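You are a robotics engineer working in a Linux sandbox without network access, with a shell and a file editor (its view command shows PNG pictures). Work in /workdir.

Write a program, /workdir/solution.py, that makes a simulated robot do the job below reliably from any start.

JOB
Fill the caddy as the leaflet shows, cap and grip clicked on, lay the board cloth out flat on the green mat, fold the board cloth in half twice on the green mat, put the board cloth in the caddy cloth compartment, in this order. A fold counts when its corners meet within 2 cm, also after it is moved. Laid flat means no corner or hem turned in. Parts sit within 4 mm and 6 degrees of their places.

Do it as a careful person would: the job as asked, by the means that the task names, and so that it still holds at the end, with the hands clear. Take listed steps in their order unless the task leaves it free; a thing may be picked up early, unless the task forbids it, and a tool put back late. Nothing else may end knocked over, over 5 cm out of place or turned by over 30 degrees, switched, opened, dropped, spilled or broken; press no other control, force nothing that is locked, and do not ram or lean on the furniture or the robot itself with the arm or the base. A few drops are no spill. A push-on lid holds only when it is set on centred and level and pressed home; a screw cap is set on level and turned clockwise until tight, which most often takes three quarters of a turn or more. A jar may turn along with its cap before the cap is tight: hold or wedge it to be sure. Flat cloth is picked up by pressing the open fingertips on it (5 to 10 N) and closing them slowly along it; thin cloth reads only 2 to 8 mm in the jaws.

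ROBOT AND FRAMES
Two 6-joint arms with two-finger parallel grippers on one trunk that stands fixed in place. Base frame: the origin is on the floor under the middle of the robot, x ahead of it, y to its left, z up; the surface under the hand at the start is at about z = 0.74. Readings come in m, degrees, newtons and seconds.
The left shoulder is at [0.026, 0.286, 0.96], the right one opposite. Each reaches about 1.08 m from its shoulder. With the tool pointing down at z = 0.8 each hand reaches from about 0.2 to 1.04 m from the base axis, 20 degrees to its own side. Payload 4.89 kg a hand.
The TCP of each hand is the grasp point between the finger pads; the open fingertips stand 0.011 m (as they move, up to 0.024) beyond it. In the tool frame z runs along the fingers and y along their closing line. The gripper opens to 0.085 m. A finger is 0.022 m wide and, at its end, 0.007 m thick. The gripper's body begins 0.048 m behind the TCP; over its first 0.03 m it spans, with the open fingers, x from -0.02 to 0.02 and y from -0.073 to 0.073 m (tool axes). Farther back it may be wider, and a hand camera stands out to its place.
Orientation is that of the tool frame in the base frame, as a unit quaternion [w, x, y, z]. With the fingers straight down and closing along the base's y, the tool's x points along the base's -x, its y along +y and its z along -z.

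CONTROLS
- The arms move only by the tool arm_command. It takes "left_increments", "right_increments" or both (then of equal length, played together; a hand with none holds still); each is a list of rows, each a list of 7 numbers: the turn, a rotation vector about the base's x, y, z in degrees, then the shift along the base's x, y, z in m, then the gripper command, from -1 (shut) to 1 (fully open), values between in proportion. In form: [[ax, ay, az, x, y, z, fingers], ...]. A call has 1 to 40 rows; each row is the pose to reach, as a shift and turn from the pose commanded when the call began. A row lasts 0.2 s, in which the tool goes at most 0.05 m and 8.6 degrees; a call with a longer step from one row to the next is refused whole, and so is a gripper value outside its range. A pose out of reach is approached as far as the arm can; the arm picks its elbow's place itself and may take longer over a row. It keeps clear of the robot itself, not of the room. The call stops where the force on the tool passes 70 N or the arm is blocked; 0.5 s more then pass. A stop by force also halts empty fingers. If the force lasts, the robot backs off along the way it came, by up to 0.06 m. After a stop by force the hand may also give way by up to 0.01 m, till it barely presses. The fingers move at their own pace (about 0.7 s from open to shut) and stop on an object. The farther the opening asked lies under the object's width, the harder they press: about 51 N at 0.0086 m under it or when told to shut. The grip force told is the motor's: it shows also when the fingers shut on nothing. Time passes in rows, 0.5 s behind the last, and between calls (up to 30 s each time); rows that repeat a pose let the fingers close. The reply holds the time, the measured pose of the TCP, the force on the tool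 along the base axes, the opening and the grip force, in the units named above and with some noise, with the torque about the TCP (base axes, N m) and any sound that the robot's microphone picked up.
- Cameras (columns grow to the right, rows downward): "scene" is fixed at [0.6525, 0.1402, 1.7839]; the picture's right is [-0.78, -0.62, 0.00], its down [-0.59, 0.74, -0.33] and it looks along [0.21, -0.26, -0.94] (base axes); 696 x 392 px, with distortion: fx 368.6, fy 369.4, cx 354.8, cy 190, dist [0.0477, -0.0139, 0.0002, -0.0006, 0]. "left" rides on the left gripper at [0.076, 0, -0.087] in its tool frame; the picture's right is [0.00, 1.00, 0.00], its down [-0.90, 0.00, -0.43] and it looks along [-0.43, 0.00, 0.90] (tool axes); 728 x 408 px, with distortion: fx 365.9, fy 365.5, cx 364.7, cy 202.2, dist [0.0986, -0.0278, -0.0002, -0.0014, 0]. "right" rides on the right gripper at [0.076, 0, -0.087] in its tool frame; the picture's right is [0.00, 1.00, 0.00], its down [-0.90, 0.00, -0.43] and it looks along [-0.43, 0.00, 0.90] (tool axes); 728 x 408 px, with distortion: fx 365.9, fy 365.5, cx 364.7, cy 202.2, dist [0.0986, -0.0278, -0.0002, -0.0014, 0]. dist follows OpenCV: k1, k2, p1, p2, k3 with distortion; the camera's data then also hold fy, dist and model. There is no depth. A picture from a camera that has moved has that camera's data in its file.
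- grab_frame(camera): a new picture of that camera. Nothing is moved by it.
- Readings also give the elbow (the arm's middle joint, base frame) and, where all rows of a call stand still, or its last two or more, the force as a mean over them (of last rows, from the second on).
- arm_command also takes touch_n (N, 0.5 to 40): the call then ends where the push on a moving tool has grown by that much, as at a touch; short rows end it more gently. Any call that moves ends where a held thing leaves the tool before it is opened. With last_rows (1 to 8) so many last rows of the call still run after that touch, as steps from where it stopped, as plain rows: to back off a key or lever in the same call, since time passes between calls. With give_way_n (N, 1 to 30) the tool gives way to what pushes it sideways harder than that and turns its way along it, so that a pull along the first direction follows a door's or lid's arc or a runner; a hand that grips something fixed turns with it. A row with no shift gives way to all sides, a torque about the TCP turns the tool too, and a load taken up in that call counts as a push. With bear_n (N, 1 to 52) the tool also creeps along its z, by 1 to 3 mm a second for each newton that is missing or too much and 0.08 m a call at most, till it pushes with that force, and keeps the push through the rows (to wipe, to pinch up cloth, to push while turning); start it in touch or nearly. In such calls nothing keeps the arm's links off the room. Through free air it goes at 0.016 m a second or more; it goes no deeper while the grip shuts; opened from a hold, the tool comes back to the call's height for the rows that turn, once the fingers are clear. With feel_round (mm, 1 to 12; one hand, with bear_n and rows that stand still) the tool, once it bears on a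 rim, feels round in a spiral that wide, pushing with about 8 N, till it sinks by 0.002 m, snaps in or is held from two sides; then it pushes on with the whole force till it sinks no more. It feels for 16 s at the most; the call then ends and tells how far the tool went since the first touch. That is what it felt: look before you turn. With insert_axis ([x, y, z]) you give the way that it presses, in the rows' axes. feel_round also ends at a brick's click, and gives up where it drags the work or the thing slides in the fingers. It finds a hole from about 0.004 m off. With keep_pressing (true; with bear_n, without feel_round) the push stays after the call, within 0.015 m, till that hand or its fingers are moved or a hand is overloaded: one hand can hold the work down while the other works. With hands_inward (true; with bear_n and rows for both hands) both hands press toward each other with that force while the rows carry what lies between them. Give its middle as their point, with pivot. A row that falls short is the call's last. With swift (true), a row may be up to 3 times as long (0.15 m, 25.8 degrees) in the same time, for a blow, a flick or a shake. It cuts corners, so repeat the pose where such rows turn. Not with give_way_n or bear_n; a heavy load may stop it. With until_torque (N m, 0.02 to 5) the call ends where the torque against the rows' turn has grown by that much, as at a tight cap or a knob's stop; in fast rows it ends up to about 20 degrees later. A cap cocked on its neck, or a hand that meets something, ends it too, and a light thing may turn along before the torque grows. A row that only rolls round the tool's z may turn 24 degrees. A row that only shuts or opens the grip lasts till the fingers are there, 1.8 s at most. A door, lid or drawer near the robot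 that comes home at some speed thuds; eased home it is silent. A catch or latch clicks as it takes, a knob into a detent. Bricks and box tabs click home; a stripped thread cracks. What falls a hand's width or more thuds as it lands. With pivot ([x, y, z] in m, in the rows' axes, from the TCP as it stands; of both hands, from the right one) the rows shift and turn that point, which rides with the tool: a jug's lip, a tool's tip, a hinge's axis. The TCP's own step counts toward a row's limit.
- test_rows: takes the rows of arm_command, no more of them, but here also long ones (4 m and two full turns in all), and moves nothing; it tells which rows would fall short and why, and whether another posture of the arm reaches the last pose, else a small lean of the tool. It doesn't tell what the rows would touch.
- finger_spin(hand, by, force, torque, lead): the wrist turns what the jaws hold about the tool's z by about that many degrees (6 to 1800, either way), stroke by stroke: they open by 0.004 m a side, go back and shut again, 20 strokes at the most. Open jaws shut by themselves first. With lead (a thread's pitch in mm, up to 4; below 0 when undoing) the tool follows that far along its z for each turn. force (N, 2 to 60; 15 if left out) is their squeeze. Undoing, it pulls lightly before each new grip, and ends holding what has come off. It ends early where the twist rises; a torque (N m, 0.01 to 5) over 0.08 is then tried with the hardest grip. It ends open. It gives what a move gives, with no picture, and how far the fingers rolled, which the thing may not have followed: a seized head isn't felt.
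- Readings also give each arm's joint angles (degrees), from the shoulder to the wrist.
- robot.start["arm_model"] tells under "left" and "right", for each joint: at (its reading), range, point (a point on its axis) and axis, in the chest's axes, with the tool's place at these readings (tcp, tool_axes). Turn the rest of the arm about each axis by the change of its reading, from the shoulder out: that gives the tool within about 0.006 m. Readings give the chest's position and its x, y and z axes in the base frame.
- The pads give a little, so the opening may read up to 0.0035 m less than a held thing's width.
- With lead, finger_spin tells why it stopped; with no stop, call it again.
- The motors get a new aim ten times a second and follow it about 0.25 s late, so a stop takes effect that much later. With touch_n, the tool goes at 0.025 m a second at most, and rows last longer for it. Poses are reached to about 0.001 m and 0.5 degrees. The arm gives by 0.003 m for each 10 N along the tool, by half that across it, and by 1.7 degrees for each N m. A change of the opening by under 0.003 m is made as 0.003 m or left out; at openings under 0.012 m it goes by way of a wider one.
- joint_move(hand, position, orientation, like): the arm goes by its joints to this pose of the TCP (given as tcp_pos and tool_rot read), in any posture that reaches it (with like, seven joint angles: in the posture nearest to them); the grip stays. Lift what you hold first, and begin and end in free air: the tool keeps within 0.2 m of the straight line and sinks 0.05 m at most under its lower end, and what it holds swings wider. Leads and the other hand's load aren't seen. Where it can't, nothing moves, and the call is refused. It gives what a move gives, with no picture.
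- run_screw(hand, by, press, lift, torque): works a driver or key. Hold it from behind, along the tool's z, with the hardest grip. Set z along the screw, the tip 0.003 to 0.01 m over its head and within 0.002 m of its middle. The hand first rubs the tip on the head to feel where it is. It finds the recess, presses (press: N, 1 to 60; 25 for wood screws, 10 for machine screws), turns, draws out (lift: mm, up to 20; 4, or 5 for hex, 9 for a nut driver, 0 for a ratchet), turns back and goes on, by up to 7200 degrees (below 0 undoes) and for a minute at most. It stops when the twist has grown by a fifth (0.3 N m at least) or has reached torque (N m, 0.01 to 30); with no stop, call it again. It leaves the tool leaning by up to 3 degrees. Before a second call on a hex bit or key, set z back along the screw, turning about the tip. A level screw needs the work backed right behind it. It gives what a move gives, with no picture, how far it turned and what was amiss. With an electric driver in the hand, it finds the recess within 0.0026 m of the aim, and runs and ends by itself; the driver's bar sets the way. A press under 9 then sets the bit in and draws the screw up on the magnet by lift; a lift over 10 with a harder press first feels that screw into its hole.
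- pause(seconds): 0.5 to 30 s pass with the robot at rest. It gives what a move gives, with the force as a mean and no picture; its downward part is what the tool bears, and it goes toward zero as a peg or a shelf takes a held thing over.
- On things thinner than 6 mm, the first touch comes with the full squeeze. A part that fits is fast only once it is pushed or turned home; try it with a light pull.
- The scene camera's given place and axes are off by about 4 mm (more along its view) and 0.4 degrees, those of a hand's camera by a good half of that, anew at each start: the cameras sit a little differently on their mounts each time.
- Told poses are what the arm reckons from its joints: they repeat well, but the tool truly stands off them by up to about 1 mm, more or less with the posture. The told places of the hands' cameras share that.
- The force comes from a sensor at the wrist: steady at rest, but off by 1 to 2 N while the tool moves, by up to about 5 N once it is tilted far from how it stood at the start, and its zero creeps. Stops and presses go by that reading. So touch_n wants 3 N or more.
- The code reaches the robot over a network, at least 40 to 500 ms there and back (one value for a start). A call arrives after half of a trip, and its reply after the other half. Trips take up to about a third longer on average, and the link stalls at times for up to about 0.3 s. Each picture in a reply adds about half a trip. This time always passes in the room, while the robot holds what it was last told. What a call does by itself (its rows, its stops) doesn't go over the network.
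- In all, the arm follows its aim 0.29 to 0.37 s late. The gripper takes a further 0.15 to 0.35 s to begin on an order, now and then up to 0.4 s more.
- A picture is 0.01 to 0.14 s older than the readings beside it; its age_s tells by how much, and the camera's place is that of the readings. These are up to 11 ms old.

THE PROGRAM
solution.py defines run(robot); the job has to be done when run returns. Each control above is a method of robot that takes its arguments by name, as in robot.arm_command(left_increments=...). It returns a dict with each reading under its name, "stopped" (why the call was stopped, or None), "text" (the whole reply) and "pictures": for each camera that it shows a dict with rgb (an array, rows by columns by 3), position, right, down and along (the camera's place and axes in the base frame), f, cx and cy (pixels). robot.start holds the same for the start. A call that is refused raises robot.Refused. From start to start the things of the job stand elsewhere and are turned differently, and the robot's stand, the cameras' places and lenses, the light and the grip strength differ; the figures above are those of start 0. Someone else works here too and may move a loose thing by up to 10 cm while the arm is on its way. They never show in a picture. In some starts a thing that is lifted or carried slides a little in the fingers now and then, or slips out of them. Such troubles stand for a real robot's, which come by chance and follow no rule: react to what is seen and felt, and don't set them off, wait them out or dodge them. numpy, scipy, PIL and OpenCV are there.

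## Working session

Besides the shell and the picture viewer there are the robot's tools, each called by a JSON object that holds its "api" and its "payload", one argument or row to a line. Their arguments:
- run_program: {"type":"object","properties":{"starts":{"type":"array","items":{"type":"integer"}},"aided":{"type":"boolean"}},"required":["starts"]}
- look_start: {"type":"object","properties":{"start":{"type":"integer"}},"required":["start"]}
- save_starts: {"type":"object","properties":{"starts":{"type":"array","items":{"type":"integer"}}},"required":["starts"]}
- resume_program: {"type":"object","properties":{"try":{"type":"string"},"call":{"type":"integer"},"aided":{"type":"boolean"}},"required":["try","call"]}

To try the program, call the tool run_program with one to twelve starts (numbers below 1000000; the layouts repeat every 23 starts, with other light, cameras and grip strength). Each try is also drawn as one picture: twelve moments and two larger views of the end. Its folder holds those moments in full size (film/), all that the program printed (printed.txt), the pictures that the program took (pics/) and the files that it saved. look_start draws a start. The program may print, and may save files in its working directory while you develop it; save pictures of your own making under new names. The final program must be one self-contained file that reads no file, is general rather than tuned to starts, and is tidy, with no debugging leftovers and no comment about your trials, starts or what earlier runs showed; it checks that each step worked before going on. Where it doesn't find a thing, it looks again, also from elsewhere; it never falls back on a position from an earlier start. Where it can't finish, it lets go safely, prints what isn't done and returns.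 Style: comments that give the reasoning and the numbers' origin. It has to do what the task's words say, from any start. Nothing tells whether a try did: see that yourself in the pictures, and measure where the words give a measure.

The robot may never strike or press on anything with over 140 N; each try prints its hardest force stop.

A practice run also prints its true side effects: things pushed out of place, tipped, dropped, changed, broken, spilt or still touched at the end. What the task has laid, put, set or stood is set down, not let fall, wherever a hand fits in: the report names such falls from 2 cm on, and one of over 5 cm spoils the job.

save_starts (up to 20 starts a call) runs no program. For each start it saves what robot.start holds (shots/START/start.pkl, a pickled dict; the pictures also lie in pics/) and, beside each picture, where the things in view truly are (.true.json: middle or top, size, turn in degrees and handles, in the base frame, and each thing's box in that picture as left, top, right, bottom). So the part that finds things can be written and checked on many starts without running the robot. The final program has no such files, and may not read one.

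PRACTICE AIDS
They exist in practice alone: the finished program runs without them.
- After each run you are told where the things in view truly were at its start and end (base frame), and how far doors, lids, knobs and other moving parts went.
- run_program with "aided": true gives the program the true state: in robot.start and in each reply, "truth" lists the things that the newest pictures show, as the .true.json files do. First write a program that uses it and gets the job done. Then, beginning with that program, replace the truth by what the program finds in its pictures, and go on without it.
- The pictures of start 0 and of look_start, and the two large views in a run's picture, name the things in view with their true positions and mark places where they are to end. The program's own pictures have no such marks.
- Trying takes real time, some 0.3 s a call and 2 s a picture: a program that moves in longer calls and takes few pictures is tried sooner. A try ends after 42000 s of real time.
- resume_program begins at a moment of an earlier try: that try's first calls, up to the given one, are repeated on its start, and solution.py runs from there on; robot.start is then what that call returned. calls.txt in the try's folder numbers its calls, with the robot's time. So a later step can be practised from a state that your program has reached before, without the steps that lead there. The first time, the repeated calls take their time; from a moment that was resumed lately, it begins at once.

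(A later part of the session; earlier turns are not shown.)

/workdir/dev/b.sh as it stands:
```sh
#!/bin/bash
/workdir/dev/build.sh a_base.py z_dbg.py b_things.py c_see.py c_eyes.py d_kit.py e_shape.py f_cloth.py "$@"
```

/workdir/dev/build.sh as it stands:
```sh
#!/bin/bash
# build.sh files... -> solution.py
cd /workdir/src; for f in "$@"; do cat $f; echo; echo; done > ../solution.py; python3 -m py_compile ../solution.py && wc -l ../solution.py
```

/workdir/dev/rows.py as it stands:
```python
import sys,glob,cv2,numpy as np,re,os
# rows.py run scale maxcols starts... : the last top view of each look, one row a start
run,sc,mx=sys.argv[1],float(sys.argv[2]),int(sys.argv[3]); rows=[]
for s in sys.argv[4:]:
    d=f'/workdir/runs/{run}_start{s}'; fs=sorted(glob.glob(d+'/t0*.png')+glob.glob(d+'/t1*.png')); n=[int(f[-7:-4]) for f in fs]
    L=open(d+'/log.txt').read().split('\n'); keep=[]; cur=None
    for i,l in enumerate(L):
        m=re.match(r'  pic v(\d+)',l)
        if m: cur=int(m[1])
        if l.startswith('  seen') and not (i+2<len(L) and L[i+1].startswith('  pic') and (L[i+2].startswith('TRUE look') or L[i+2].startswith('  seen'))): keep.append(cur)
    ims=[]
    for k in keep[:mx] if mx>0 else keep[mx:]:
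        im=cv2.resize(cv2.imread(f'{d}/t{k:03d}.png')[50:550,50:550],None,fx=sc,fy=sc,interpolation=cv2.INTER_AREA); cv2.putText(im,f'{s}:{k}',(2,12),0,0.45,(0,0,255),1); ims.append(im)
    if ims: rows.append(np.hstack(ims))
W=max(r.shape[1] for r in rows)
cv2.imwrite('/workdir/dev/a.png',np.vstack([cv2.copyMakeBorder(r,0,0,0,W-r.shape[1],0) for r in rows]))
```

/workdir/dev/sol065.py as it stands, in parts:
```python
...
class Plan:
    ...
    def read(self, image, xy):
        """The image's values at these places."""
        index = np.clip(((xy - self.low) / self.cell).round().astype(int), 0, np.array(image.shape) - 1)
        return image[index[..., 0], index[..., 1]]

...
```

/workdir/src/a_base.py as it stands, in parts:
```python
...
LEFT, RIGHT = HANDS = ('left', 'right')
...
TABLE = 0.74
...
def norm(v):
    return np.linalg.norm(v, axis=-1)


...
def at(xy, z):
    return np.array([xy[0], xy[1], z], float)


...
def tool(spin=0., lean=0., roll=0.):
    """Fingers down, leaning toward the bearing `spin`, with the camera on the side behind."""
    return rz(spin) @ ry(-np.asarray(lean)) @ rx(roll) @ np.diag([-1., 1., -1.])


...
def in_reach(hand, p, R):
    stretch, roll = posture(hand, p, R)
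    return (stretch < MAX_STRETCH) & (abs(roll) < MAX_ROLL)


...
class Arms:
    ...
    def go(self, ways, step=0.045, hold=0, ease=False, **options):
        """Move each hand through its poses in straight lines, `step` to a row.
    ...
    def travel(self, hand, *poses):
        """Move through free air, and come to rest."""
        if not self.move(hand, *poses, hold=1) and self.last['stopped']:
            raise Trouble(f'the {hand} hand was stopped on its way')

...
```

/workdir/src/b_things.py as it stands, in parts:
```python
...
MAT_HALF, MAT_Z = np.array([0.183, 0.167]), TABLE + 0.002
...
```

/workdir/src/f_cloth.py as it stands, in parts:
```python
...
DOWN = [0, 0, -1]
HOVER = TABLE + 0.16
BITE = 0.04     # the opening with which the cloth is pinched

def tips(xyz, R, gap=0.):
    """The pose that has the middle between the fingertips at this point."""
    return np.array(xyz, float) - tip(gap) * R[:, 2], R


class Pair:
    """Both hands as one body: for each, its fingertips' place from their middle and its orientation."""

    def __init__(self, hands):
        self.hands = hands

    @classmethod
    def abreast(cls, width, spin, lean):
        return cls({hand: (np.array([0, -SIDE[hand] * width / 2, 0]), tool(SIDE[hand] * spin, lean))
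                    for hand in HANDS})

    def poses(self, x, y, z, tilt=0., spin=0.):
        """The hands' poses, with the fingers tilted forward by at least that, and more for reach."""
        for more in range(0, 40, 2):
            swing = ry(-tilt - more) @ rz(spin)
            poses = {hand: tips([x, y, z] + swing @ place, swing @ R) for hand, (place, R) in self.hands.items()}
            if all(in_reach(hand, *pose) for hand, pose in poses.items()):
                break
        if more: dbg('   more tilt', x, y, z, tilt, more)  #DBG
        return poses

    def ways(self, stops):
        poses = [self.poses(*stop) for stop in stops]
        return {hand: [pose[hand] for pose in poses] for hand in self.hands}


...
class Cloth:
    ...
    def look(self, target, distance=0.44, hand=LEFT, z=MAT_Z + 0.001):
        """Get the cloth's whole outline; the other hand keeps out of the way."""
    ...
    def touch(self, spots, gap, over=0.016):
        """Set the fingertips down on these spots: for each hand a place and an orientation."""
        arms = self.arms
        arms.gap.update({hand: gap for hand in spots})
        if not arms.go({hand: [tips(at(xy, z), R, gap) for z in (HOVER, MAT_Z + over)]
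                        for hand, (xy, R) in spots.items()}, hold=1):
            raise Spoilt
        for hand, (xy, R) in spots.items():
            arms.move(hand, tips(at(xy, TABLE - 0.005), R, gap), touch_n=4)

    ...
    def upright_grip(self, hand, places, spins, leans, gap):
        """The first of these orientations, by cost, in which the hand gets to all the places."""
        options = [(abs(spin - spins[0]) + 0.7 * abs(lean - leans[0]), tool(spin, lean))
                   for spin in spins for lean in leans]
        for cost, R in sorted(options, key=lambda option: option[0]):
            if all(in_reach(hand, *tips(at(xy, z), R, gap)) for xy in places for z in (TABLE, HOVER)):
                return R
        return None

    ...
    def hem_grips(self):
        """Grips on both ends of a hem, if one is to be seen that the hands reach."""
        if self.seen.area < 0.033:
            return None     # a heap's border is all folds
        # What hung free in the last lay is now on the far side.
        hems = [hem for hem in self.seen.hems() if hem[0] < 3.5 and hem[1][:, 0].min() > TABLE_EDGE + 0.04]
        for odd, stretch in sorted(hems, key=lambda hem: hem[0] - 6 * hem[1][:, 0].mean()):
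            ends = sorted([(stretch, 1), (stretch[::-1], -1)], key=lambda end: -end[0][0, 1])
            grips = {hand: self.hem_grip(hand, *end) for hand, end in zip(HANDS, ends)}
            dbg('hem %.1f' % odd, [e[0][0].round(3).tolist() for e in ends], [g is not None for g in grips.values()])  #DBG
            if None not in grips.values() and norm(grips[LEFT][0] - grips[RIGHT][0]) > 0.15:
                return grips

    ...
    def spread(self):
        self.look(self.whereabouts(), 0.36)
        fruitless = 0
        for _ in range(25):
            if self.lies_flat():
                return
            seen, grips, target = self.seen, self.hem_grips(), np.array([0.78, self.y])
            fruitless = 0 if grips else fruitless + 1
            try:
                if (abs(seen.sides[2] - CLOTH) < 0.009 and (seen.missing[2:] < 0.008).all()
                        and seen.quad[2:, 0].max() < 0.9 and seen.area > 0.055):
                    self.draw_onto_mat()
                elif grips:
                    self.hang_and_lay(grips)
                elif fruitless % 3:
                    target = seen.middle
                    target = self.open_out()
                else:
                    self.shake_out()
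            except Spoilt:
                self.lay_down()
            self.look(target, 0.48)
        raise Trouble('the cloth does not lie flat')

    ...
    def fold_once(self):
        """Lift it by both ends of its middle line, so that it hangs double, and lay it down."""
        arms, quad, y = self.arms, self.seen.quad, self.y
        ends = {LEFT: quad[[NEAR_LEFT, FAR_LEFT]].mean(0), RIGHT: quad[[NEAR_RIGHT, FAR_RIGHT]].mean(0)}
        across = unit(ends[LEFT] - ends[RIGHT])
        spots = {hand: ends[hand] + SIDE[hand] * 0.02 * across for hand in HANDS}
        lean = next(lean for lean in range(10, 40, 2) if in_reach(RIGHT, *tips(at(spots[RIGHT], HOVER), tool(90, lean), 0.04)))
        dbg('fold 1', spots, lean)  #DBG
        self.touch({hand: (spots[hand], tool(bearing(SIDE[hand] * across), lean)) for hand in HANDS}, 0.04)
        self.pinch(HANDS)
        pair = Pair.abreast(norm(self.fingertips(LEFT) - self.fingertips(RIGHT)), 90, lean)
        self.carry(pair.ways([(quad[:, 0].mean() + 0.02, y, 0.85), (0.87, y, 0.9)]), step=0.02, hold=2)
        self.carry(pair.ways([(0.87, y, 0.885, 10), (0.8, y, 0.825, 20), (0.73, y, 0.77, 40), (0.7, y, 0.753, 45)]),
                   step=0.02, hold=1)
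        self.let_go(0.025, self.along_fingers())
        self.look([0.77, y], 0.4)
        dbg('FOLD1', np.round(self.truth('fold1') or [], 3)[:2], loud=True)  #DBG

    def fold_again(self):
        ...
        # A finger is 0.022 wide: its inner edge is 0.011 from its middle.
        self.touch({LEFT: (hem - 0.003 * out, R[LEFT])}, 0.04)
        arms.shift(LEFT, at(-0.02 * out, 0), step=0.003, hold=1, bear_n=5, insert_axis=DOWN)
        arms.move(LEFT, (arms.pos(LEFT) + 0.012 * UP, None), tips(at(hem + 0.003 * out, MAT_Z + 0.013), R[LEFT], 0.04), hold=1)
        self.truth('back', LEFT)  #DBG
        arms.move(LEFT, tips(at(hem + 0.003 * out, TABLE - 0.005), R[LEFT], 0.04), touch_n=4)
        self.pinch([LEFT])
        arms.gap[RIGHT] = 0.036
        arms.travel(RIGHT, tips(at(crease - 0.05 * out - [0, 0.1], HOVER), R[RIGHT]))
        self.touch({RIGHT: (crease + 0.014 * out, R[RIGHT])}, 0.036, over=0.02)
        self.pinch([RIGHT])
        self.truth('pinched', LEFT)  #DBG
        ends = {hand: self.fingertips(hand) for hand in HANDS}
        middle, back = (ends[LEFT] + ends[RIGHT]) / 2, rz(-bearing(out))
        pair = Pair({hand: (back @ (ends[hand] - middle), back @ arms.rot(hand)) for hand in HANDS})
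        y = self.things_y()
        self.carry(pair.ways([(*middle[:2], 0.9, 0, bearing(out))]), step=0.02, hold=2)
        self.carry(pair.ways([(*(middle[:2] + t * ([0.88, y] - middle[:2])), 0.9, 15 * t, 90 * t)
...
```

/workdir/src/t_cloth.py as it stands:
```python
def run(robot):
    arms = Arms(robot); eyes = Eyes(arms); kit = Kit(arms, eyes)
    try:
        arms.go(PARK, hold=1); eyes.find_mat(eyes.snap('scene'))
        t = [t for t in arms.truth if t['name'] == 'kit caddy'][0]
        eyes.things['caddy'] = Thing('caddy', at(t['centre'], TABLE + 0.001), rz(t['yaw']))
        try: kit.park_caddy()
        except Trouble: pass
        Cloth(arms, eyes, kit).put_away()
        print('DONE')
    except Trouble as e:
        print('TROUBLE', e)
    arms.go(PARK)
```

{"api": "run_program", "payload": {
  "starts": [1,2,3,5,8,10,11,12],
  "aided": true
}}

```text
start 1: the program ran to its end; ended at 1052 s after 403 calls; force stops 0; side effects: none; picture: runs/073_start1/film.png
truly, at the start (base frame, m): kit caddy middle [0.814, -0.057, 0.76], turned -106.0 degrees; kit pen middle [0.945, -0.428, 0.812], turned -90.0 degrees; kit pen middle [0.945, -0.336, 0.812], turned -90.0 degrees; kit pen middle [0.945, -0.474, 0.812], turned -90.0 degrees; kit pen middle [0.945, -0.382, 0.812], turned -90.0 degrees; cleaner bottle middle [0.83, -0.413, 0.798], turned 84.0 degrees; eraser pad middle [0.701, -0.431, 0.751], turned -91.0 degrees; spray cap middle [0.903, -0.46, 0.755], turned 94.0 degrees; eraser grip middle [1.088, -0.351, 0.751], turned 43.0 degrees; board cloth middle [0.807, 0.395, 0.761], its own corners [[0.713, 0.338, 0.741], [0.814, 0.37, 0.741], [0.873, 0.502, 0.741], [0.808, 0.344, 0.751]], 20% lying open; green mat top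 [0.835, 0.108, 0.742], turned -90.0 degrees; caddy cloth compartment top [0.764, -0.043, 0.746], turned -106.0 degrees
truly, at the end (base frame, m): kit caddy middle [0.756, -0.29, 0.758], turned -90.0 degrees; kit pen middle [0.945, -0.428, 0.812], turned -90.0 degrees; kit pen middle [0.945, -0.336, 0.812], turned -90.0 degrees; kit pen middle [0.945, -0.474, 0.812], turned -90.0 degrees; kit pen middle [0.945, -0.382, 0.812], turned -90.0 degrees; cleaner bottle middle [0.83, -0.414, 0.798], turned 83.0 degrees; eraser pad middle [0.712, -0.469, 0.751], turned -94.0 degrees; spray cap middle [0.903, -0.46, 0.755], turned 94.0 degrees; eraser grip middle [1.088, -0.351, 0.751], turned 43.0 degrees; board cloth middle [0.771, 0.108, 0.746], its own corners [[0.847, -0.023, 0.744], [0.848, 0.234, 0.746], [0.846, 0.237, 0.751], [0.845, -0.017, 0.745]], 48% lying open; green mat top [0.835, 0.108, 0.742], turned -90.0 degrees; caddy cloth compartment top [0.704, -0.29, 0.744], turned -90.0 degrees; leaflet middle [1.196, -0.015, 0.873], turned -90.0 degrees
FLAT 823
FOLD1 [0.005 0.008]
SPOILT
FLAT 996
FOLD1 [0.003 0.005]
SPOILT
TROUBLE the cloth is not folded and stowed

start 2: the program ran to its end; ended at 439 s after 185 calls; force stops 0; side effects: none; picture: runs/073_start2/film.png
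truly, at the start (base frame, m): kit caddy middle [0.76, -0.118, 0.759], turned -177.0 degrees; kit pen middle [0.945, -0.428, 0.812], turned -90.0 degrees; kit pen middle [0.945, -0.336, 0.812], turned -90.0 degrees; kit pen middle [0.945, -0.474, 0.812], turned -90.0 degrees; kit pen middle [0.945, -0.382, 0.812], turned -90.0 degrees; cleaner bottle middle [0.968, -0.253, 0.798], turned -42.0 degrees; eraser pad middle [0.825, -0.399, 0.751], turned -119.0 degrees; spray cap middle [1.024, -0.455, 0.755], turned 141.0 degrees; eraser grip middle [0.737, -0.581, 0.751], turned 166.0 degrees; board cloth middle [0.87, 0.356, 0.76], its own corners [[0.759, 0.319, 0.741], [0.872, 0.333, 0.741], [0.947, 0.454, 0.741], [0.874, 0.292, 0.742]], 23% lying open; green mat top [0.835, 0.108, 0.742], turned -90.0 degrees; caddy cloth compartment top [0.758, -0.066, 0.746], turned -177.0 degrees
truly, at the end (base frame, m): kit caddy middle [0.755, -0.289, 0.758], turned -90.0 degrees; kit pen middle [0.945, -0.428, 0.812], turned -90.0 degrees; kit pen middle [0.945, -0.336, 0.812], turned -90.0 degrees; kit pen middle [0.945, -0.474, 0.812], turned -90.0 degrees; kit pen middle [0.945, -0.382, 0.812], turned -90.0 degrees; cleaner bottle middle [0.968, -0.253, 0.798], turned -42.0 degrees; eraser pad middle [0.826, -0.459, 0.751], turned -131.0 degrees; spray cap middle [1.024, -0.455, 0.755], turned 141.0 degrees; eraser grip middle [0.737, -0.581, 0.751], turned 166.0 degrees; board cloth middle [0.768, 0.108, 0.746], its own corners [[0.843, -0.025, 0.743], [0.846, 0.236, 0.743], [0.843, 0.241, 0.744], [0.842, -0.021, 0.745]], 49% lying open; green mat top [0.835, 0.108, 0.742], turned -90.0 degrees; caddy cloth compartment top [0.703, -0.289, 0.744], turned -90.0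 degrees; leaflet middle [1.146, -0.107, 0.873], turned -91.0 degrees
FLAT 201
FOLD1 [0.004 0.006]
SPOILT
FLAT 378
FOLD1 [0.004 0.005]
SPOILT
TROUBLE the cloth is not folded and stowed

start 3: the program ran to its end; ended at 591 s after 246 calls; force stops 0; side effects: none; picture: runs/073_start3/film.png
truly, at the start (base frame, m): kit caddy middle [0.765, -0.004, 0.76], turned -161.0 degrees; kit pen middle [0.945, -0.328, 0.812], turned -90.0 degrees; kit pen middle [0.945, -0.236, 0.812], turned -90.0 degrees; kit pen middle [0.945, -0.374, 0.812], turned -90.0 degrees; kit pen middle [0.945, -0.282, 0.812], turned -90.0 degrees; cleaner bottle middle [0.837, -0.258, 0.798], turned -160.0 degrees; eraser pad middle [0.697, -0.271, 0.751], turned -45.0 degrees; spray cap middle [1.033, -0.386, 0.755], turned -31.0 degrees; eraser grip middle [0.875, -0.49, 0.751], turned -152.0 degrees; board cloth middle [0.877, 0.426, 0.759], its own corners [[0.771, 0.399, 0.741], [0.873, 0.407, 0.741], [0.978, 0.521, 0.741], [0.863, 0.364, 0.743]], 26% lying open; green mat top [0.835, 0.208, 0.742], turned -90.0 degrees; caddy cloth compartment top [0.748, 0.046, 0.746], turned -161.0 degrees
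truly, at the end (base frame, m): kit caddy middle [0.753, -0.187, 0.758], turned -90.0 degrees; kit pen middle [0.945, -0.328, 0.812], turned -90.0 degrees; kit pen middle [0.945, -0.236, 0.812], turned -90.0 degrees; kit pen middle [0.945, -0.374, 0.812], turned -90.0 degrees; kit pen middle [0.945, -0.282, 0.812], turned -90.0 degrees; cleaner bottle middle [0.884, -0.312, 0.798], turned 161.0 degrees; eraser pad middle [0.682, -0.356, 0.751], turned -20.0 degrees; spray cap middle [1.033, -0.386, 0.755], turned -31.0 degrees; eraser grip middle [0.875, -0.49, 0.751], turned -152.0 degrees; board cloth middle [0.811, 0.208, 0.743], its own corners [[0.957, 0.061, 0.745], [0.96, 0.357, 0.743], [0.664, 0.356, 0.743], [0.668, 0.069, 0.754]], 99% lying open; green mat top [0.835, 0.208, 0.742], turned -90.0 degrees; caddy cloth compartment top [0.701, -0.187, 0.744], turned -90.0 degrees
TROUBLE the cloth does not lie flat

start 5: the program ran to its end; ended at 510 s after 213 calls; force stops 0; side effects: none; picture: runs/073_start5/film.png
truly, at the start (base frame, m): kit caddy middle [0.852, -0.216, 0.759], turned 103.0 degrees; kit pen middle [0.945, -0.528, 0.812], turned -90.0 degrees; kit pen middle [0.945, -0.436, 0.812], turned -90.0 degrees; kit pen middle [0.945, -0.574, 0.812], turned -90.0 degrees; kit pen middle [0.945, -0.482, 0.812], turned -90.0 degrees; cleaner bottle middle [0.652, -0.519, 0.798], turned 86.0 degrees; eraser pad middle [0.814, -0.468, 0.751], turned 1.0 degrees; spray cap middle [0.998, -0.539, 0.755], turned -129.0 degrees; eraser grip middle [0.866, -0.66, 0.751], turned -68.0 degrees; board cloth middle [0.836, 0.192, 0.763], its own corners [[0.731, 0.125, 0.745], [0.826, 0.184, 0.741], [0.894, 0.309, 0.743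], [0.846, 0.125, 0.743]], 22% lying open; green mat top [0.835, 0.008, 0.742], turned -90.0 degrees; caddy cloth compartment top [0.903, -0.204, 0.746], turned 103.0 degrees
truly, at the end (base frame, m): kit caddy middle [0.756, -0.301, 0.758], turned -90.0 degrees; kit pen middle [0.945, -0.528, 0.812], turned -90.0 degrees; kit pen middle [0.945, -0.436, 0.812], turned -90.0 degrees; kit pen middle [0.945, -0.574, 0.812], turned -90.0 degrees; kit pen middle [0.945, -0.482, 0.812], turned -90.0 degrees; cleaner bottle middle [0.675, -0.548, 0.798], turned 50.0 degrees; eraser pad middle [0.97, -0.303, 0.751], turned 11.0 degrees; spray cap middle [0.998, -0.539, 0.755], turned -129.0 degrees; eraser grip middle [0.866, -0.66, 0.751], turned -68.0 degrees; board cloth middle [0.769, 0.008, 0.745], its own corners [[0.844, 0.14, 0.743], [0.843, 0.137, 0.745], [0.843, -0.125, 0.745], [0.845, -0.12, 0.744]], 49% lying open; green mat top [0.835, 0.008, 0.742], turned -90.0 degrees; caddy cloth compartment top [0.704, -0.301, 0.744], turned -90.0 degrees; leaflet middle [1.185, -0.246, 0.873], turned -97.0 degrees
FLAT 271
FOLD1 [0.005 0.006]
SPOILT
FLAT 450
FOLD1 [0.004 0.004]
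SPOILT
TROUBLE the cloth is not folded and stowed

start 8: the program ran to its end; ended at 498 s after 202 calls; force stops 0; side effects: none; picture: runs/073_start8/film.png
truly, at the start (base frame, m): kit caddy middle [0.857, -0.108, 0.76], turned -107.0 degrees; kit pen middle [0.945, -0.478, 0.812], turned -90.0 degrees; kit pen middle [0.945, -0.386, 0.812], turned -90.0 degrees; kit pen middle [0.945, -0.524, 0.812], turned -90.0 degrees; kit pen middle [0.945, -0.432, 0.812], turned -90.0 degrees; cleaner bottle middle [1.132, -0.404, 0.798], turned -61.0 degrees; eraser pad middle [0.755, -0.52, 0.751], turned 29.0 degrees; spray cap middle [1.059, -0.447, 0.755], turned 28.0 degrees; eraser grip middle [0.825, -0.339, 0.751], turned -177.0 degrees; board cloth middle [0.848, 0.242, 0.762], its own corners [[0.76, 0.172, 0.743], [0.847, 0.232, 0.742], [0.898, 0.363, 0.741], [0.854, 0.18, 0.743]], 25% lying open; green mat top [0.835, 0.058, 0.742], turned -90.0 degrees; caddy cloth compartment top [0.807, -0.093, 0.746], turned -107.0 degrees
truly, at the end (base frame, m): kit caddy middle [0.756, -0.3, 0.758], turned -90.0 degrees; kit pen middle [0.945, -0.478, 0.812], turned -90.0 degrees; kit pen middle [0.945, -0.386, 0.812], turned -90.0 degrees; kit pen middle [0.945, -0.524, 0.812], turned -90.0 degrees; kit pen middle [0.945, -0.432, 0.812], turned -90.0 degrees; cleaner bottle middle [1.132, -0.404, 0.798], turned -61.0 degrees; eraser pad middle [0.755, -0.522, 0.751], turned 28.0 degrees; spray cap middle [1.059, -0.447, 0.755], turned 28.0 degrees; eraser grip middle [0.812, -0.457, 0.751], turned 165.0 degrees; board cloth middle [0.77, 0.059, 0.746], its own corners [[0.845, 0.188, 0.747], [0.845, 0.188, 0.743], [0.848, -0.072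, 0.743], [0.845, -0.064, 0.745]], 49% lying open; green mat top [0.835, 0.058, 0.742], turned -90.0 degrees; caddy cloth compartment top [0.704, -0.3, 0.744], turned -90.0 degrees; leaflet middle [1.209, -0.047, 0.873], turned -92.0 degrees
FLAT 264
FOLD1 [0.006 0.008]
SPOILT
FLAT 442
FOLD1 [0.004 0.006]
SPOILT
TROUBLE the cloth is not folded and stowed

start 10: the program ran to its end; ended at 478 s after 188 calls; force stops 0; side effects: none; picture: runs/073_start10/film.png
truly, at the start (base frame, m): kit caddy middle [0.822, -0.1, 0.76], turned -106.0 degrees; kit pen middle [0.945, -0.428, 0.812], turned -90.0 degrees; kit pen middle [0.945, -0.336, 0.812], turned -90.0 degrees; kit pen middle [0.945, -0.474, 0.812], turned -90.0 degrees; kit pen middle [0.945, -0.382, 0.812], turned -90.0 degrees; cleaner bottle middle [1.066, -0.397, 0.798], turned -2.0 degrees; eraser pad middle [0.779, -0.343, 0.751], turned 131.0 degrees; spray cap middle [0.922, -0.547, 0.755], turned 94.0 degrees; eraser grip middle [0.724, -0.5, 0.751], turned -1.0 degrees; board cloth middle [0.864, 0.332, 0.757], its own corners [[0.749, 0.325, 0.741], [0.843, 0.33, 0.741], [0.994, 0.404, 0.741], [0.862, 0.266, 0.743]], 27% lying open; green mat top [0.835, 0.108, 0.742], turned -90.0 degrees; caddy cloth compartment top [0.772, -0.085, 0.746], turned -106.0 degrees
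truly, at the end (base frame, m): kit caddy middle [0.755, -0.287, 0.758], turned -90.0 degrees; kit pen middle [0.945, -0.428, 0.812], turned -90.0 degrees; kit pen middle [0.945, -0.336, 0.812], turned -90.0 degrees; kit pen middle [0.945, -0.474, 0.812], turned -90.0 degrees; kit pen middle [0.945, -0.382, 0.812], turned -90.0 degrees; cleaner bottle middle [1.066, -0.397, 0.798], turned -2.0 degrees; eraser pad middle [0.784, -0.416, 0.751], turned 180.0 degrees; spray cap middle [0.922, -0.547, 0.755], turned 94.0 degrees; eraser grip middle [0.724, -0.5, 0.751], turned -1.0 degrees; board cloth middle [0.769, 0.109, 0.745], its own corners [[0.847, -0.021, 0.743], [0.846, 0.24, 0.743], [0.843, 0.242, 0.744], [0.846, -0.018, 0.745]], 49% lying open; green mat top [0.835, 0.108, 0.742], turned -90.0 degrees; caddy cloth compartment top [0.703, -0.287, 0.744], turned -90.0 degrees; leaflet middle [1.166, -0.038, 0.873], turned -89.0 degrees
FLAT 218
FOLD1 [0.003 0.005]
SPOILT
FLAT 415
FOLD1 [0.002 0.003]
SPOILT
TROUBLE the cloth is not folded and stowed

start 11: the program ran to its end; ended at 518 s after 195 calls; force stops 0; side effects: none; picture: runs/073_start11/film.png
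truly, at the start (base frame, m): kit caddy middle [0.781, -0.127, 0.76], turned 167.0 degrees; kit pen middle [0.945, -0.428, 0.812], turned -90.0 degrees; kit pen middle [0.945, -0.336, 0.812], turned -90.0 degrees; kit pen middle [0.945, -0.474, 0.812], turned -90.0 degrees; kit pen middle [0.945, -0.382, 0.812], turned -90.0 degrees; cleaner bottle middle [0.87, -0.523, 0.798], turned -34.0 degrees; eraser pad middle [0.756, -0.466, 0.751], turned 89.0 degrees; spray cap middle [0.966, -0.162, 0.755], turned -58.0 degrees; eraser grip middle [1.066, -0.376, 0.751], turned -135.0 degrees; board cloth middle [0.834, 0.303, 0.76], its own corners [[0.743, 0.262, 0.743], [0.836, 0.3, 0.741], [0.885, 0.395, 0.749], [0.846, 0.228, 0.743]], 23% lying open; green mat top [0.835, 0.108, 0.742], turned -90.0 degrees; caddy cloth compartment top [0.793, -0.076, 0.746], turned 167.0 degrees
truly, at the end (base frame, m): kit caddy middle [0.759, -0.286, 0.758], turned -90.0 degrees; kit pen middle [0.945, -0.428, 0.812], turned -90.0 degrees; kit pen middle [0.945, -0.336, 0.812], turned -90.0 degrees; kit pen middle [0.945, -0.474, 0.812], turned -90.0 degrees; kit pen middle [0.945, -0.382, 0.812], turned -90.0 degrees; cleaner bottle middle [0.87, -0.523, 0.798], turned -34.0 degrees; eraser pad middle [0.783, -0.486, 0.751], turned 56.0 degrees; spray cap middle [0.966, -0.162, 0.755], turned -58.0 degrees; eraser grip middle [1.066, -0.376, 0.751], turned -135.0 degrees; board cloth middle [0.767, 0.11, 0.746], its own corners [[0.844, -0.024, 0.743], [0.845, 0.237, 0.744], [0.841, 0.241, 0.744], [0.841, -0.013, 0.752]], 49% lying open; green mat top [0.835, 0.108, 0.742], turned -90.0 degrees; caddy cloth compartment top [0.707, -0.286, 0.744], turned -90.0 degrees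; leaflet middle [1.163, -0.07, 0.873], turned -89.0 degrees
FLAT 264
FOLD1 [0.017 0.022]
SPOILT
FLAT 456
FOLD1 [0.009 0.012]
SPOILT
TROUBLE the cloth is not folded and stowed

start 12: the program ran to its end; ended at 465 s after 174 calls; force stops 0; side effects: none; picture: runs/073_start12/film.png
truly, at the start (base frame, m): kit caddy middle [0.853, -0.157, 0.76], turned 156.0 degrees; kit pen middle [0.945, -0.478, 0.812], turned -90.0 degrees; kit pen middle [0.945, -0.386, 0.812], turned -90.0 degrees; kit pen middle [0.945, -0.524, 0.812], turned -90.0 degrees; kit pen middle [0.945, -0.432, 0.812], turned -90.0 degrees; cleaner bottle middle [1.102, -0.404, 0.798], turned 13.0 degrees; eraser pad middle [0.718, -0.5, 0.751], turned -18.0 degrees; spray cap middle [0.838, -0.606, 0.755], turned 59.0 degrees; eraser grip middle [0.686, -0.398, 0.751], turned -14.0 degrees; board cloth middle [0.832, 0.259, 0.759], its own corners [[0.74, 0.218, 0.743], [0.835, 0.244, 0.741], [0.939, 0.362, 0.741], [0.846, 0.171, 0.755]], 21% lying open; green mat top [0.835, 0.058, 0.742], turned -90.0 degrees; caddy cloth compartment top [0.874, -0.11, 0.746], turned 156.0 degrees
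truly, at the end (base frame, m): kit caddy middle [0.751, -0.299, 0.758], turned -89.0 degrees; kit pen middle [0.945, -0.386, 0.812], turned -90.0 degrees; kit pen middle [0.945, -0.432, 0.812], turned -90.0 degrees; cleaner bottle middle [1.102, -0.404, 0.798], turned 13.0 degrees; eraser pad middle [0.72, -0.561, 0.751], turned -1.0 degrees; spray cap middle [0.838, -0.606, 0.755], turned 59.0 degrees; eraser grip middle [0.698, -0.513, 0.751], turned -1.0 degrees; board cloth middle [0.769, 0.059, 0.745], its own corners [[0.845, -0.072, 0.744], [0.842, 0.191, 0.745], [0.843, 0.193, 0.743], [0.846, -0.07, 0.743]], 49% lying open; green mat top [0.835, 0.058, 0.742], turned -90.0 degrees; leaflet middle [1.179, -0.097, 0.873], turned -95.0 degrees
FLAT 250
FOLD1 [0.002 0.004]
SPOILT
FLAT 401
FOLD1 [0.005 0.006]
SPOILT
TROUBLE the cloth is not folded and stowed
```

```bash
cd /workdir; grep -v "  pic" runs/073_start2/log.txt | cut -c1-260 | grep -n -A14 "^FLAT 201"; echo; grep -v "  pic\|TRUE look" runs/073_start3/log.txt | cut -c1-200 | tail -22;  python3 dev/rows.py 073 0.22 22 1 3 11
```

```text
33:FLAT 201
34-fold 1 {'left': array([0.8086, 0.2336]), 'right': array([ 0.8091, -0.0198])} 10
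35-  pinched [('left', [0.8094, 0.2332, 0.7448], 0.002), ('right', [0.8099, -0.0188, 0.7445], 0.0024)]
36-TRUE look 229 [[0.83, -0.042, 0.743], [0.835, 0.253, 0.743], [0.833, 0.259, 0.744], [0.832, -0.039, 0.743]] open 0.5200 top 0.7530 pairs [4, 6, 292, 295, 298, 301]
37-  seen area 0.0435 quad [[0.689, -0.04], [0.689, 0.254], [0.835, 0.258], [0.836, -0.042]] sides [294 146 301 147] missing [2 1 4 7]
38-TRUE fold1 229 [[0.83, -0.042, 0.743], [0.835, 0.253, 0.743], [0.833, 0.259, 0.744], [0.832, -0.039, 0.743]] open 0.5200 top 0.7530 pairs [4, 6, 292, 295, 298, 301]
39-FOLD1 [0.004 0.006]
40-TRUE back 240 [[0.83, -0.042, 0.743], [0.835, 0.253, 0.743], [0.832, 0.254, 0.745], [0.831, -0.034, 0.744]] open 0.5100 top 0.7610 pairs [4, 8, 287, 288, 295, 296]
41-  pinched [('left', [0.8393, 0.1087, 0.7436], 0.0068)]
42-   ! 255.3000 right hand out of reach, approached as far as the arm can: row 3 (row 3: the arm would meet the other arm; short by 0.029 m and 0.0 degrees)
43-SPOILT
44-   ! 261.1000 left hand out of reach, approached as far as the arm can: row 1 (row 1: the arm would meet the other arm; short by 0.011 m and 3.0 degrees)
45-TRUE look 266 [[0.843, -0.024, 0.743], [0.847, 0.235, 0.743], [0.845, 0.239, 0.744], [0.841, -0.023, 0.745]] open 0.4900 top 0.7760 pairs [3, 5, 258, 259, 262, 263]
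46-  seen area 0.0344 quad [[0.694, -0.039], [0.69, 0.204], [0.837, 0.206], [0.84, -0.024]] sides [243 147 230 146] missing [6 6 1 2]
47-TRUE look 268 [[0.843, -0.024, 0.743], [0.847, 0.235, 0.743], [0.845, 0.239, 0.744], [0.841, -0.023, 0.745]] open 0.4900 top 0.7760 pairs [3, 5, 258, 259, 262, 263]

   ! 527.2000 right hand out of reach, approached as far as the arm can: row 21 (row 21: the arm would meet the other arm; short by 0.012 m and 0.0 degrees)
   ! 531.1000 right hand out of reach, approached as far as the arm can: row 1 (row 1: the arm would meet the other arm; short by 0.01 m and 0.0 degrees)
  seen area 0.0866 quad [[0.665, 0.06], [0.666, 0.354], [0.961, 0.355], [0.959, 0.06]] sides [294 295 295 294] missing [8 3 2 7]
  seen area 0.0868 quad [[0.665, 0.059], [0.666, 0.354], [0.961, 0.355], [0.959, 0.06]] sides [295 295 295 294] missing [8 3 2 2]
hem 0.2 [[0.959, 0.354], [0.959, 0.063]] [True, False]
hem 0.2 [[0.959, 0.355], [0.668, 0.352]] [True, True]
   ! 543.8000 left hand out of reach, approached as far as the arm can: row 21 (row 21: the arm would meet the other arm; short by 0.006 m and 2.0 degrees)
   ! 546.7000 stopped in row 2 (left hand): the arm was blocked (arm near the other arm); the commanded pose is now the measured one
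  seen area 0.0866 quad [[0.665, 0.06], [0.666, 0.355], [0.96, 0.355], [0.959, 0.06]] sides [295 295 295 294] missing [ 8  3  2 11]
  seen area 0.0869 quad [[0.665, 0.059], [0.666, 0.354], [0.961, 0.355], [0.96, 0.059]] sides [295 295 296 295] missing [8 3 2 3]
hem 0.2 [[0.96, 0.354], [0.96, 0.062]] [True, False]
hem 0.2 [[0.959, 0.355], [0.668, 0.352]] [True, True]
   ! 559.6000 right hand out of reach, approached as far as the arm can: row 21 (row 21: the arm would meet the other arm; short by 0.009 m and 0.0 degrees)
   ! 562.0000 stopped in row 2 (left hand): the arm was blocked (arm near the other arm); the commanded pose is now the measured one
  seen area 0.0868 quad [[0.665, 0.06], [0.666, 0.355], [0.96, 0.355], [0.96, 0.06]] sides [295 295 295 295] missing [8 3 1 9]
  seen area 0.0869 quad [[0.665, 0.06], [0.666, 0.354], [0.961, 0.355], [0.959, 0.059]] sides [294 295 296 294] missing [8 3 2 2]
hem 0.2 [[0.959, 0.354], [0.96, 0.062]] [True, False]
hem 0.2 [[0.959, 0.355], [0.669, 0.353]] [True, True]
   ! 575.6000 right hand out of reach, approached as far as the arm can: row 21 (row 21: the arm would meet the other arm; short by 0.009 m and 0.0 degrees)
   ! 579.3000 right hand out of reach, approached as far as the arm can: row 1 (row 1: the arm would meet the other arm; short by 0.01 m and 0.0 degrees)
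  seen area 0.0866 quad [[0.665, 0.06], [0.666, 0.355], [0.96, 0.356], [0.959, 0.06]] sides [295 295 295 294] missing [8 3 2 8]
  seen area 0.0869 quad [[0.665, 0.059], [0.665, 0.354], [0.961, 0.355], [0.959, 0.06]] sides [295 295 296 294] missing [8 3 2 2]
```

View /workdir/dev/a.png

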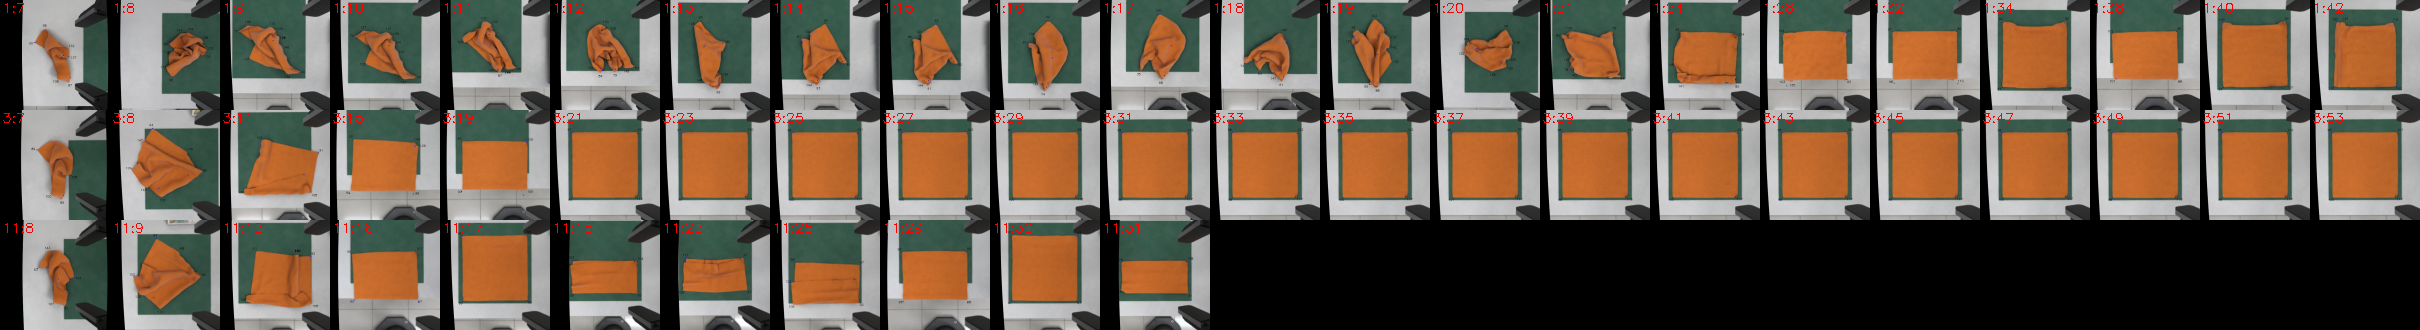

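```bash
cd /workdir; ls runs/052_start9 | head; ls dev/*.py | tr '\n' ' '; cat src/t_f.py; grep -n "def run" -A60 runs/052_start9/solution.py 2>/dev/null | head -90
```

```text
calls.txt
film
film.png
log.txt
pics
printed.txt
solution.py
v001_scene.pkl
v001_scene.png
v002_left.pkl
dev/c1.py dev/chk.py dev/chk_heap.py dev/cl.py dev/core.py dev/e1.py dev/e10.py dev/e11.py dev/e12.py dev/e13.py dev/e14.py dev/e15.py dev/e16.py dev/e17.py dev/e18.py dev/e19.py dev/e2.py dev/e20.py dev/e21.py dev/e22.py dev/e23.py dev/e3.py dev/e4.py dev/e5.py dev/e6.py dev/e7.py dev/e8.py dev/e9.py dev/f_cloth_v1.py dev/g1.py dev/g2.py dev/k1.py dev/k2.py dev/lay.py dev/lib0.py dev/m1.py dev/m2.py dev/rect.py dev/rows.py dev/sheet.py dev/showc.py dev/sol065.py dev/sub.py dev/t_carry_corner.py dev/tile.py dev/v.py dev/v1.py dev/v10.py dev/v11.py dev/v12.py dev/v2.py dev/v3.py dev/v4.py dev/v5.py dev/v6.py dev/v7.py dev/v8.py dev/v9.py dev/w1.py dev/w2.py dev/w3.py dev/w4.py def spine(O):
    y = (O[:, 1].max() + O[:, 1].min()) / 2
    return O[abs(O[:, 1] - y) < 0.02, 0].min(), y
def run(robot):
    arms, eyes = init(robot); L, H = HANDS
    x, y = 0.696, -0.049; G = 0.04; inside = 0.028; T = 5; R = ry(-T) @ tool(90)
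    arms.gap[H] = G; xm = x + inside - G / 2
    arms.go({L: [PARK[L], PARK[L]], H: [tips([xm, -0.2, 0.9], R, G), tips([xm, y, 0.85], R, G)]})
    arms.move(H, tips([xm, y, 0.76], R, G), hold=1); arms.move(H, tips([xm, y, 0.735], R, G), touch_n=4)
    n = 7
    arms.send({H: [(arms.pos(H) + [(G + 0.004) / 2 * min(k, n) / n, 0, 0], R) for k in range(1, n + 3)]}, {H: [G * (1 - min(k, n) / n) for k in range(1, n + 3)]}, bear_n=8, insert_axis=[0, 0, -1])
    print(arms.opening(H), tipof(arms, H)); true_cloth(arms, 'pinched', H)
    p = arms.pos(H); arms.move(H, (p + [0, 0, 0.004], R), (p + [0.55 - x, -0.11, 0.002], R), step=0.012, hold=1); true_cloth(arms, 'pulled', H)
    release(arms, [-0.015, 0, 0], 0.04, hands=[H]); arms.shift(H, [0, 0, 0.1])
    O = orange_outline(eyes, H, [0.64, -0.12], 0.3, 90); x, y = spine(O); print(x, y, O.min(0), O.max(0)); true_cloth(arms, 'edge')
967:def run(robot):
968-    arms, eyes = init(robot); L, Rr = HANDS
969-    C = true_cloth(arms, 'start'); y = C[:, 1].mean(); xb = C[:2, 0].mean(); xt = C[2:, 0].mean(); xc = 0.686
970-    G = {L: 0.04, Rr: 0.036}; RL, RR = tool(180, -3), tool(0, 25); arms.gap.update(G)
971-    arms.move(L, ([0.8, 0.1, 0.9], tool(-120, 0)), ([0.83, 0.02, 0.85], RL))
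972-    arms.go({L: [edge(RL, G[L], [xt - 0.014, y], 0.79), edge(RL, G[L], [xt - 0.014, y], 0.753)], Rr: [([0.6, -0.2, 0.9], RR), edge(RR, G[Rr], [xb - 0.2, y], 0.78)]})
973-    arms.move(L, edge(RL, G[L], [xt - 0.014, y], 0.735), touch_n=3)
974-    arms.shift(L, [xb - 0.021 - xt, 0, 0], step=0.003, hold=1, bear_n=5, insert_axis=[0, 0, -1])
975-    arms.move(L, (arms.pos(L) + [0, 0, 0.012], None), edge(RL, G[L], [xb - 0.008, y], 0.755), hold=1); true_cloth(arms, 'back', L)
976-    arms.move(L, edge(RL, G[L], [xb - 0.008, y], 0.735), touch_n=4)
977-    arms.grip({L: 0}, rows=5, hold=2, bear_n=8, insert_axis=[0, 0, -1]); true_cloth(arms, 'left', L)
978-    arms.move(Rr, edge(RR, G[Rr], [xc + 0.004, y], 0.76)); arms.move(Rr, edge(RR, G[Rr], [xc + 0.004, y], 0.735), touch_n=4)
979-    arms.grip({Rr: 0}, rows=5, hold=2, bear_n=8, insert_axis=[0, 0, -1]); print([arms.opening(h) for h in HANDS])
980-    true_cloth(arms, 'pinched', L); P = Pair(arms); m = P.m; print(m, P.T)
981-    P.go([(m[0], y, 0.90)], step=0.02, hold=2); true_cloth(arms, 'hang', L)
982-    P.go([(m[0] + (0.88 - m[0]) * t, y, 0.90, 15 * t, 90 * t) for t in np.linspace(0, 1, 7)[1:]], hold=2); true_cloth(arms, 'turned')
983-    P.go([(x, y, z, t, 90) for x, z, t in [(0.90, 0.875, 20), (0.885, 0.865, 20), (0.84, 0.856, 20), (0.79, 0.82, 30), (0.745, 0.777, 40), (0.715, 0.76, 45)]], step=0.015, hold=1); true_cloth(arms, 'down')
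984-    arms.grip({h: 0.025 for h in HANDS}, rows=2)
985-    arms.go({h: [(arms.pos(h) - 0.04 * (ry(-45) @ -UP), None), (arms.pos(h) + [-0.03, 0, 0.12], None)] for h in HANDS}); C = true_cloth(arms, 'fold2')
986-    arms.move(RIGHT, PARK[RIGHT]); O = orange_outline(eyes, LEFT, [0.77, y], 0.3); print(O.min(0), O.max(0))
987-
988-
```

```bash
cd /workdir; cat runs/052_start9/printed.txt | cut -c1-250; grep -B1 -A1 "TRUE back" runs/073_start*/log.txt | grep -v "TRUE\|^--" | cut -c1-130; cat dev/tile.py | head -20
```

```text
start [[0.835, -0.137, 0.743], [0.833, 0.161, 0.743], [0.831, 0.167, 0.747], [0.831, -0.13, 0.745]] 0.5200 0.7510 sides [0.008 0.298 0.007 0.297] spread 0.3041
back [[0.835, -0.137, 0.743], [0.833, 0.161, 0.744], [0.831, 0.162, 0.746], [0.829, -0.125, 0.745]] 0.5200 0.7580 sides [0.014 0.298 0.003 0.287] spread 0.2990
left [[0.85, -0.118, 0.743], [0.845, 0.143, 0.744], [0.843, 0.15, 0.748], [0.842, -0.108, 0.745]] 0.5000 0.7690 sides [0.013 0.261 0.008 0.258] spread 0.2681
[0.002, 0.0028]
pinched [[0.838, -0.118, 0.743], [0.838, 0.145, 0.744], [0.833, 0.152, 0.748], [0.832, -0.107, 0.745]] 0.4700 0.7760 sides [0.013 0.263 0.009 0.259] spread 0.2701
[0.7689 0.0155 0.7451] {'left': array([ 0.069 , -0.0005, -0.002 ]), 'right': array([-0.069 ,  0.0005,  0.002 ])}
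hang [[0.84, 0.0, 0.764], [0.835, 0.03, 0.765], [0.838, 0.033, 0.768], [0.829, 0.001, 0.777]] 0.0900 0.9160 sides [0.017 0.03  0.005 0.034] spread 0.0344
turned [[0.894, 0.084, 0.767], [0.873, 0.076, 0.764], [0.869, 0.075, 0.765], [0.895, 0.07, 0.778]] 0.0800 0.9150 sides [0.018 0.023 0.004 0.029] spread 0.0295
down [[0.849, 0.084, 0.743], [0.848, 0.076, 0.744], [0.844, 0.078, 0.743], [0.841, 0.076, 0.748]] 0.2600 0.7770 sides [0.012 0.008 0.005 0.006] spread 0.0124
fold2 [[0.849, 0.084, 0.743], [0.848, 0.076, 0.744], [0.844, 0.078, 0.743], [0.842, 0.076, 0.748]] 0.2700 0.7570 sides [0.012 0.008 0.005 0.006] spread 0.0117
[ 0.694  -0.0667] [0.85   0.0883]
runs/073_start1/log.txt-  pic v050_left 861.6000
runs/073_start1/log.txt-  pinched [('left', [0.8402, 0.112, 0.7434], 0.0016)]
runs/073_start1/log.txt-  pic v065_left 1034.8000
runs/073_start1/log.txt-  pinched [('left', [0.8408, 0.1078, 0.7436], 0.0021)]
runs/073_start10/log.txt-  pic v019_left 265.3000
runs/073_start10/log.txt-  pinched [('left', [0.8385, 0.11, 0.7435], 0.0019)]
runs/073_start10/log.txt-  pic v034_left 458.6000
runs/073_start10/log.txt-  pinched [('left', [0.8394, 0.1097, 0.7437], 0.0019)]
runs/073_start11/log.txt-  pic v019_left 307.2000
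runs/073_start11/log.txt-  pinched [('left', [0.8374, 0.1122, 0.7443], 0.0019)]
runs/073_start11/log.txt-  pic v032_left 498.7000
runs/073_start11/log.txt-  pinched [('left', [0.8374, 0.1078, 0.7442], 0.0019)]
runs/073_start12/log.txt-  pic v020_left 293.5000
runs/073_start12/log.txt-  pinched [('left', [0.8379, 0.0599, 0.7447], 0.0017)]
runs/073_start12/log.txt-  pic v030_left 444.1000
runs/073_start12/log.txt-  pinched [('left', [0.8391, 0.0608, 0.7439], 0.002)]
runs/073_start2/log.txt-  pic v019_left 239.8000
runs/073_start2/log.txt-  pinched [('left', [0.8393, 0.1087, 0.7436], 0.0068)]
runs/073_start2/log.txt-  pic v034_left 417.4000
runs/073_start2/log.txt-  pinched [('left', [0.8382, 0.1081, 0.7436], 0.0054)]
runs/073_start5/log.txt-  pic v023_left 310.3000
runs/073_start5/log.txt-  pinched [('left', [0.8395, 0.0088, 0.7432], 0.0023)]
runs/073_start5/log.txt-  pic v035_left 493.4000
runs/073_start5/log.txt-  pinched [('left', [0.8386, 0.0089, 0.7432], 0.002)]
runs/073_start8/log.txt-  pic v021_left 304.0000
runs/073_start8/log.txt-  pinched [('left', [0.8393, 0.0578, 0.7437], 0.0017)]
runs/073_start8/log.txt-  pic v036_left 481.2000
runs/073_start8/log.txt-  pinched [('left', [0.8404, 0.0581, 0.7437], 0.0017)]
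import sys, cv2, numpy as np, os
# tile.py out cols scale files...
out,cols,sc=sys.argv[1],int(sys.argv[2]),float(sys.argv[3])
ims=[]
for f in sys.argv[4:]:
    im=cv2.imread(f)
    if sc!=1: im=cv2.resize(im,None,fx=sc,fy=sc,interpolation=cv2.INTER_AREA if sc<1 else cv2.INTER_CUBIC)
    cv2.putText(im,os.path.basename(f)[:-4],(3,14),0,0.5,(0,0,255),1); ims.append(im)
H=max(i.shape[0] for i in ims); W=max(i.shape[1] for i in ims)
ims=[cv2.copyMakeBorder(i,0,H-i.shape[0],0,W-i.shape[1],0) for i in ims]
while len(ims)%cols: ims.append(np.zeros_like(ims[0]))
cv2.imwrite(out,np.vstack([np.hstack(ims[j:j+cols]) for j in range(0,len(ims),cols)]))
```

```bash
cd /workdir; python3 - <<'E'
p='src/f_cloth.py'; s=open(p).read()
s=s.replace('''class Pair:
    """Both''','''def hovering(xy, R, gap):
    """From where the fingers come down on a spot: along their own axis, which keeps the two arms apart."""
    return tips(at(xy, MAT_Z) - 0.14 * R[:, 2], R, gap)


class Pair:
    """Both''')
s=s.replace("HOVER = TABLE + 0.16\n","")
s=s.replace("""        if not arms.go({hand: [tips(at(xy, z), R, gap) for z in (HOVER, MAT_Z + over)]
""","""        if not arms.go({hand: [hovering(xy, R, gap), tips(at(xy, MAT_Z + over), R, gap)]
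""")
s=s.replace("if all(in_reach(hand, *tips(at(xy, z), R, gap)) for xy in places for z in (TABLE, HOVER)):",
 "if all(in_reach(hand, *tips(at(xy, TABLE), R, gap)) and in_reach(hand, *hovering(xy, R, gap)) for xy in places):")
s=s.replace("in_reach(RIGHT, *tips(at(spots[RIGHT], HOVER), tool(90, lean), 0.04)))","in_reach(RIGHT, *tips(at(spots[RIGHT], 0.9), tool(90, lean), 0.04)))")
s=s.replace("""        arms.travel(RIGHT, tips(at(crease - 0.05 * out - [0, 0.1], HOVER), R[RIGHT]))
""","""        arms.travel(RIGHT, hovering(crease - 0.05 * out - [0, 0.1], R[RIGHT], 0.036))
""")
s=s.replace("""            if None not in grips.values() and norm(grips[LEFT][0] - grips[RIGHT][0]) > 0.15:
""","""            # One behind the other, the hands would be in each other's way.
            if None not in grips.values() and grips[LEFT][0][1] - grips[RIGHT][0][1] > 0.07:
""")
s=s.replace("            self.look(target, 0.48)\n","            self.look(target, 0.52)\n")
open(p,'w').write(s)
E
grep -n HOVER src/*.py; dev/b.sh t_cloth.py
```

```text
1969 ../solution.py
```

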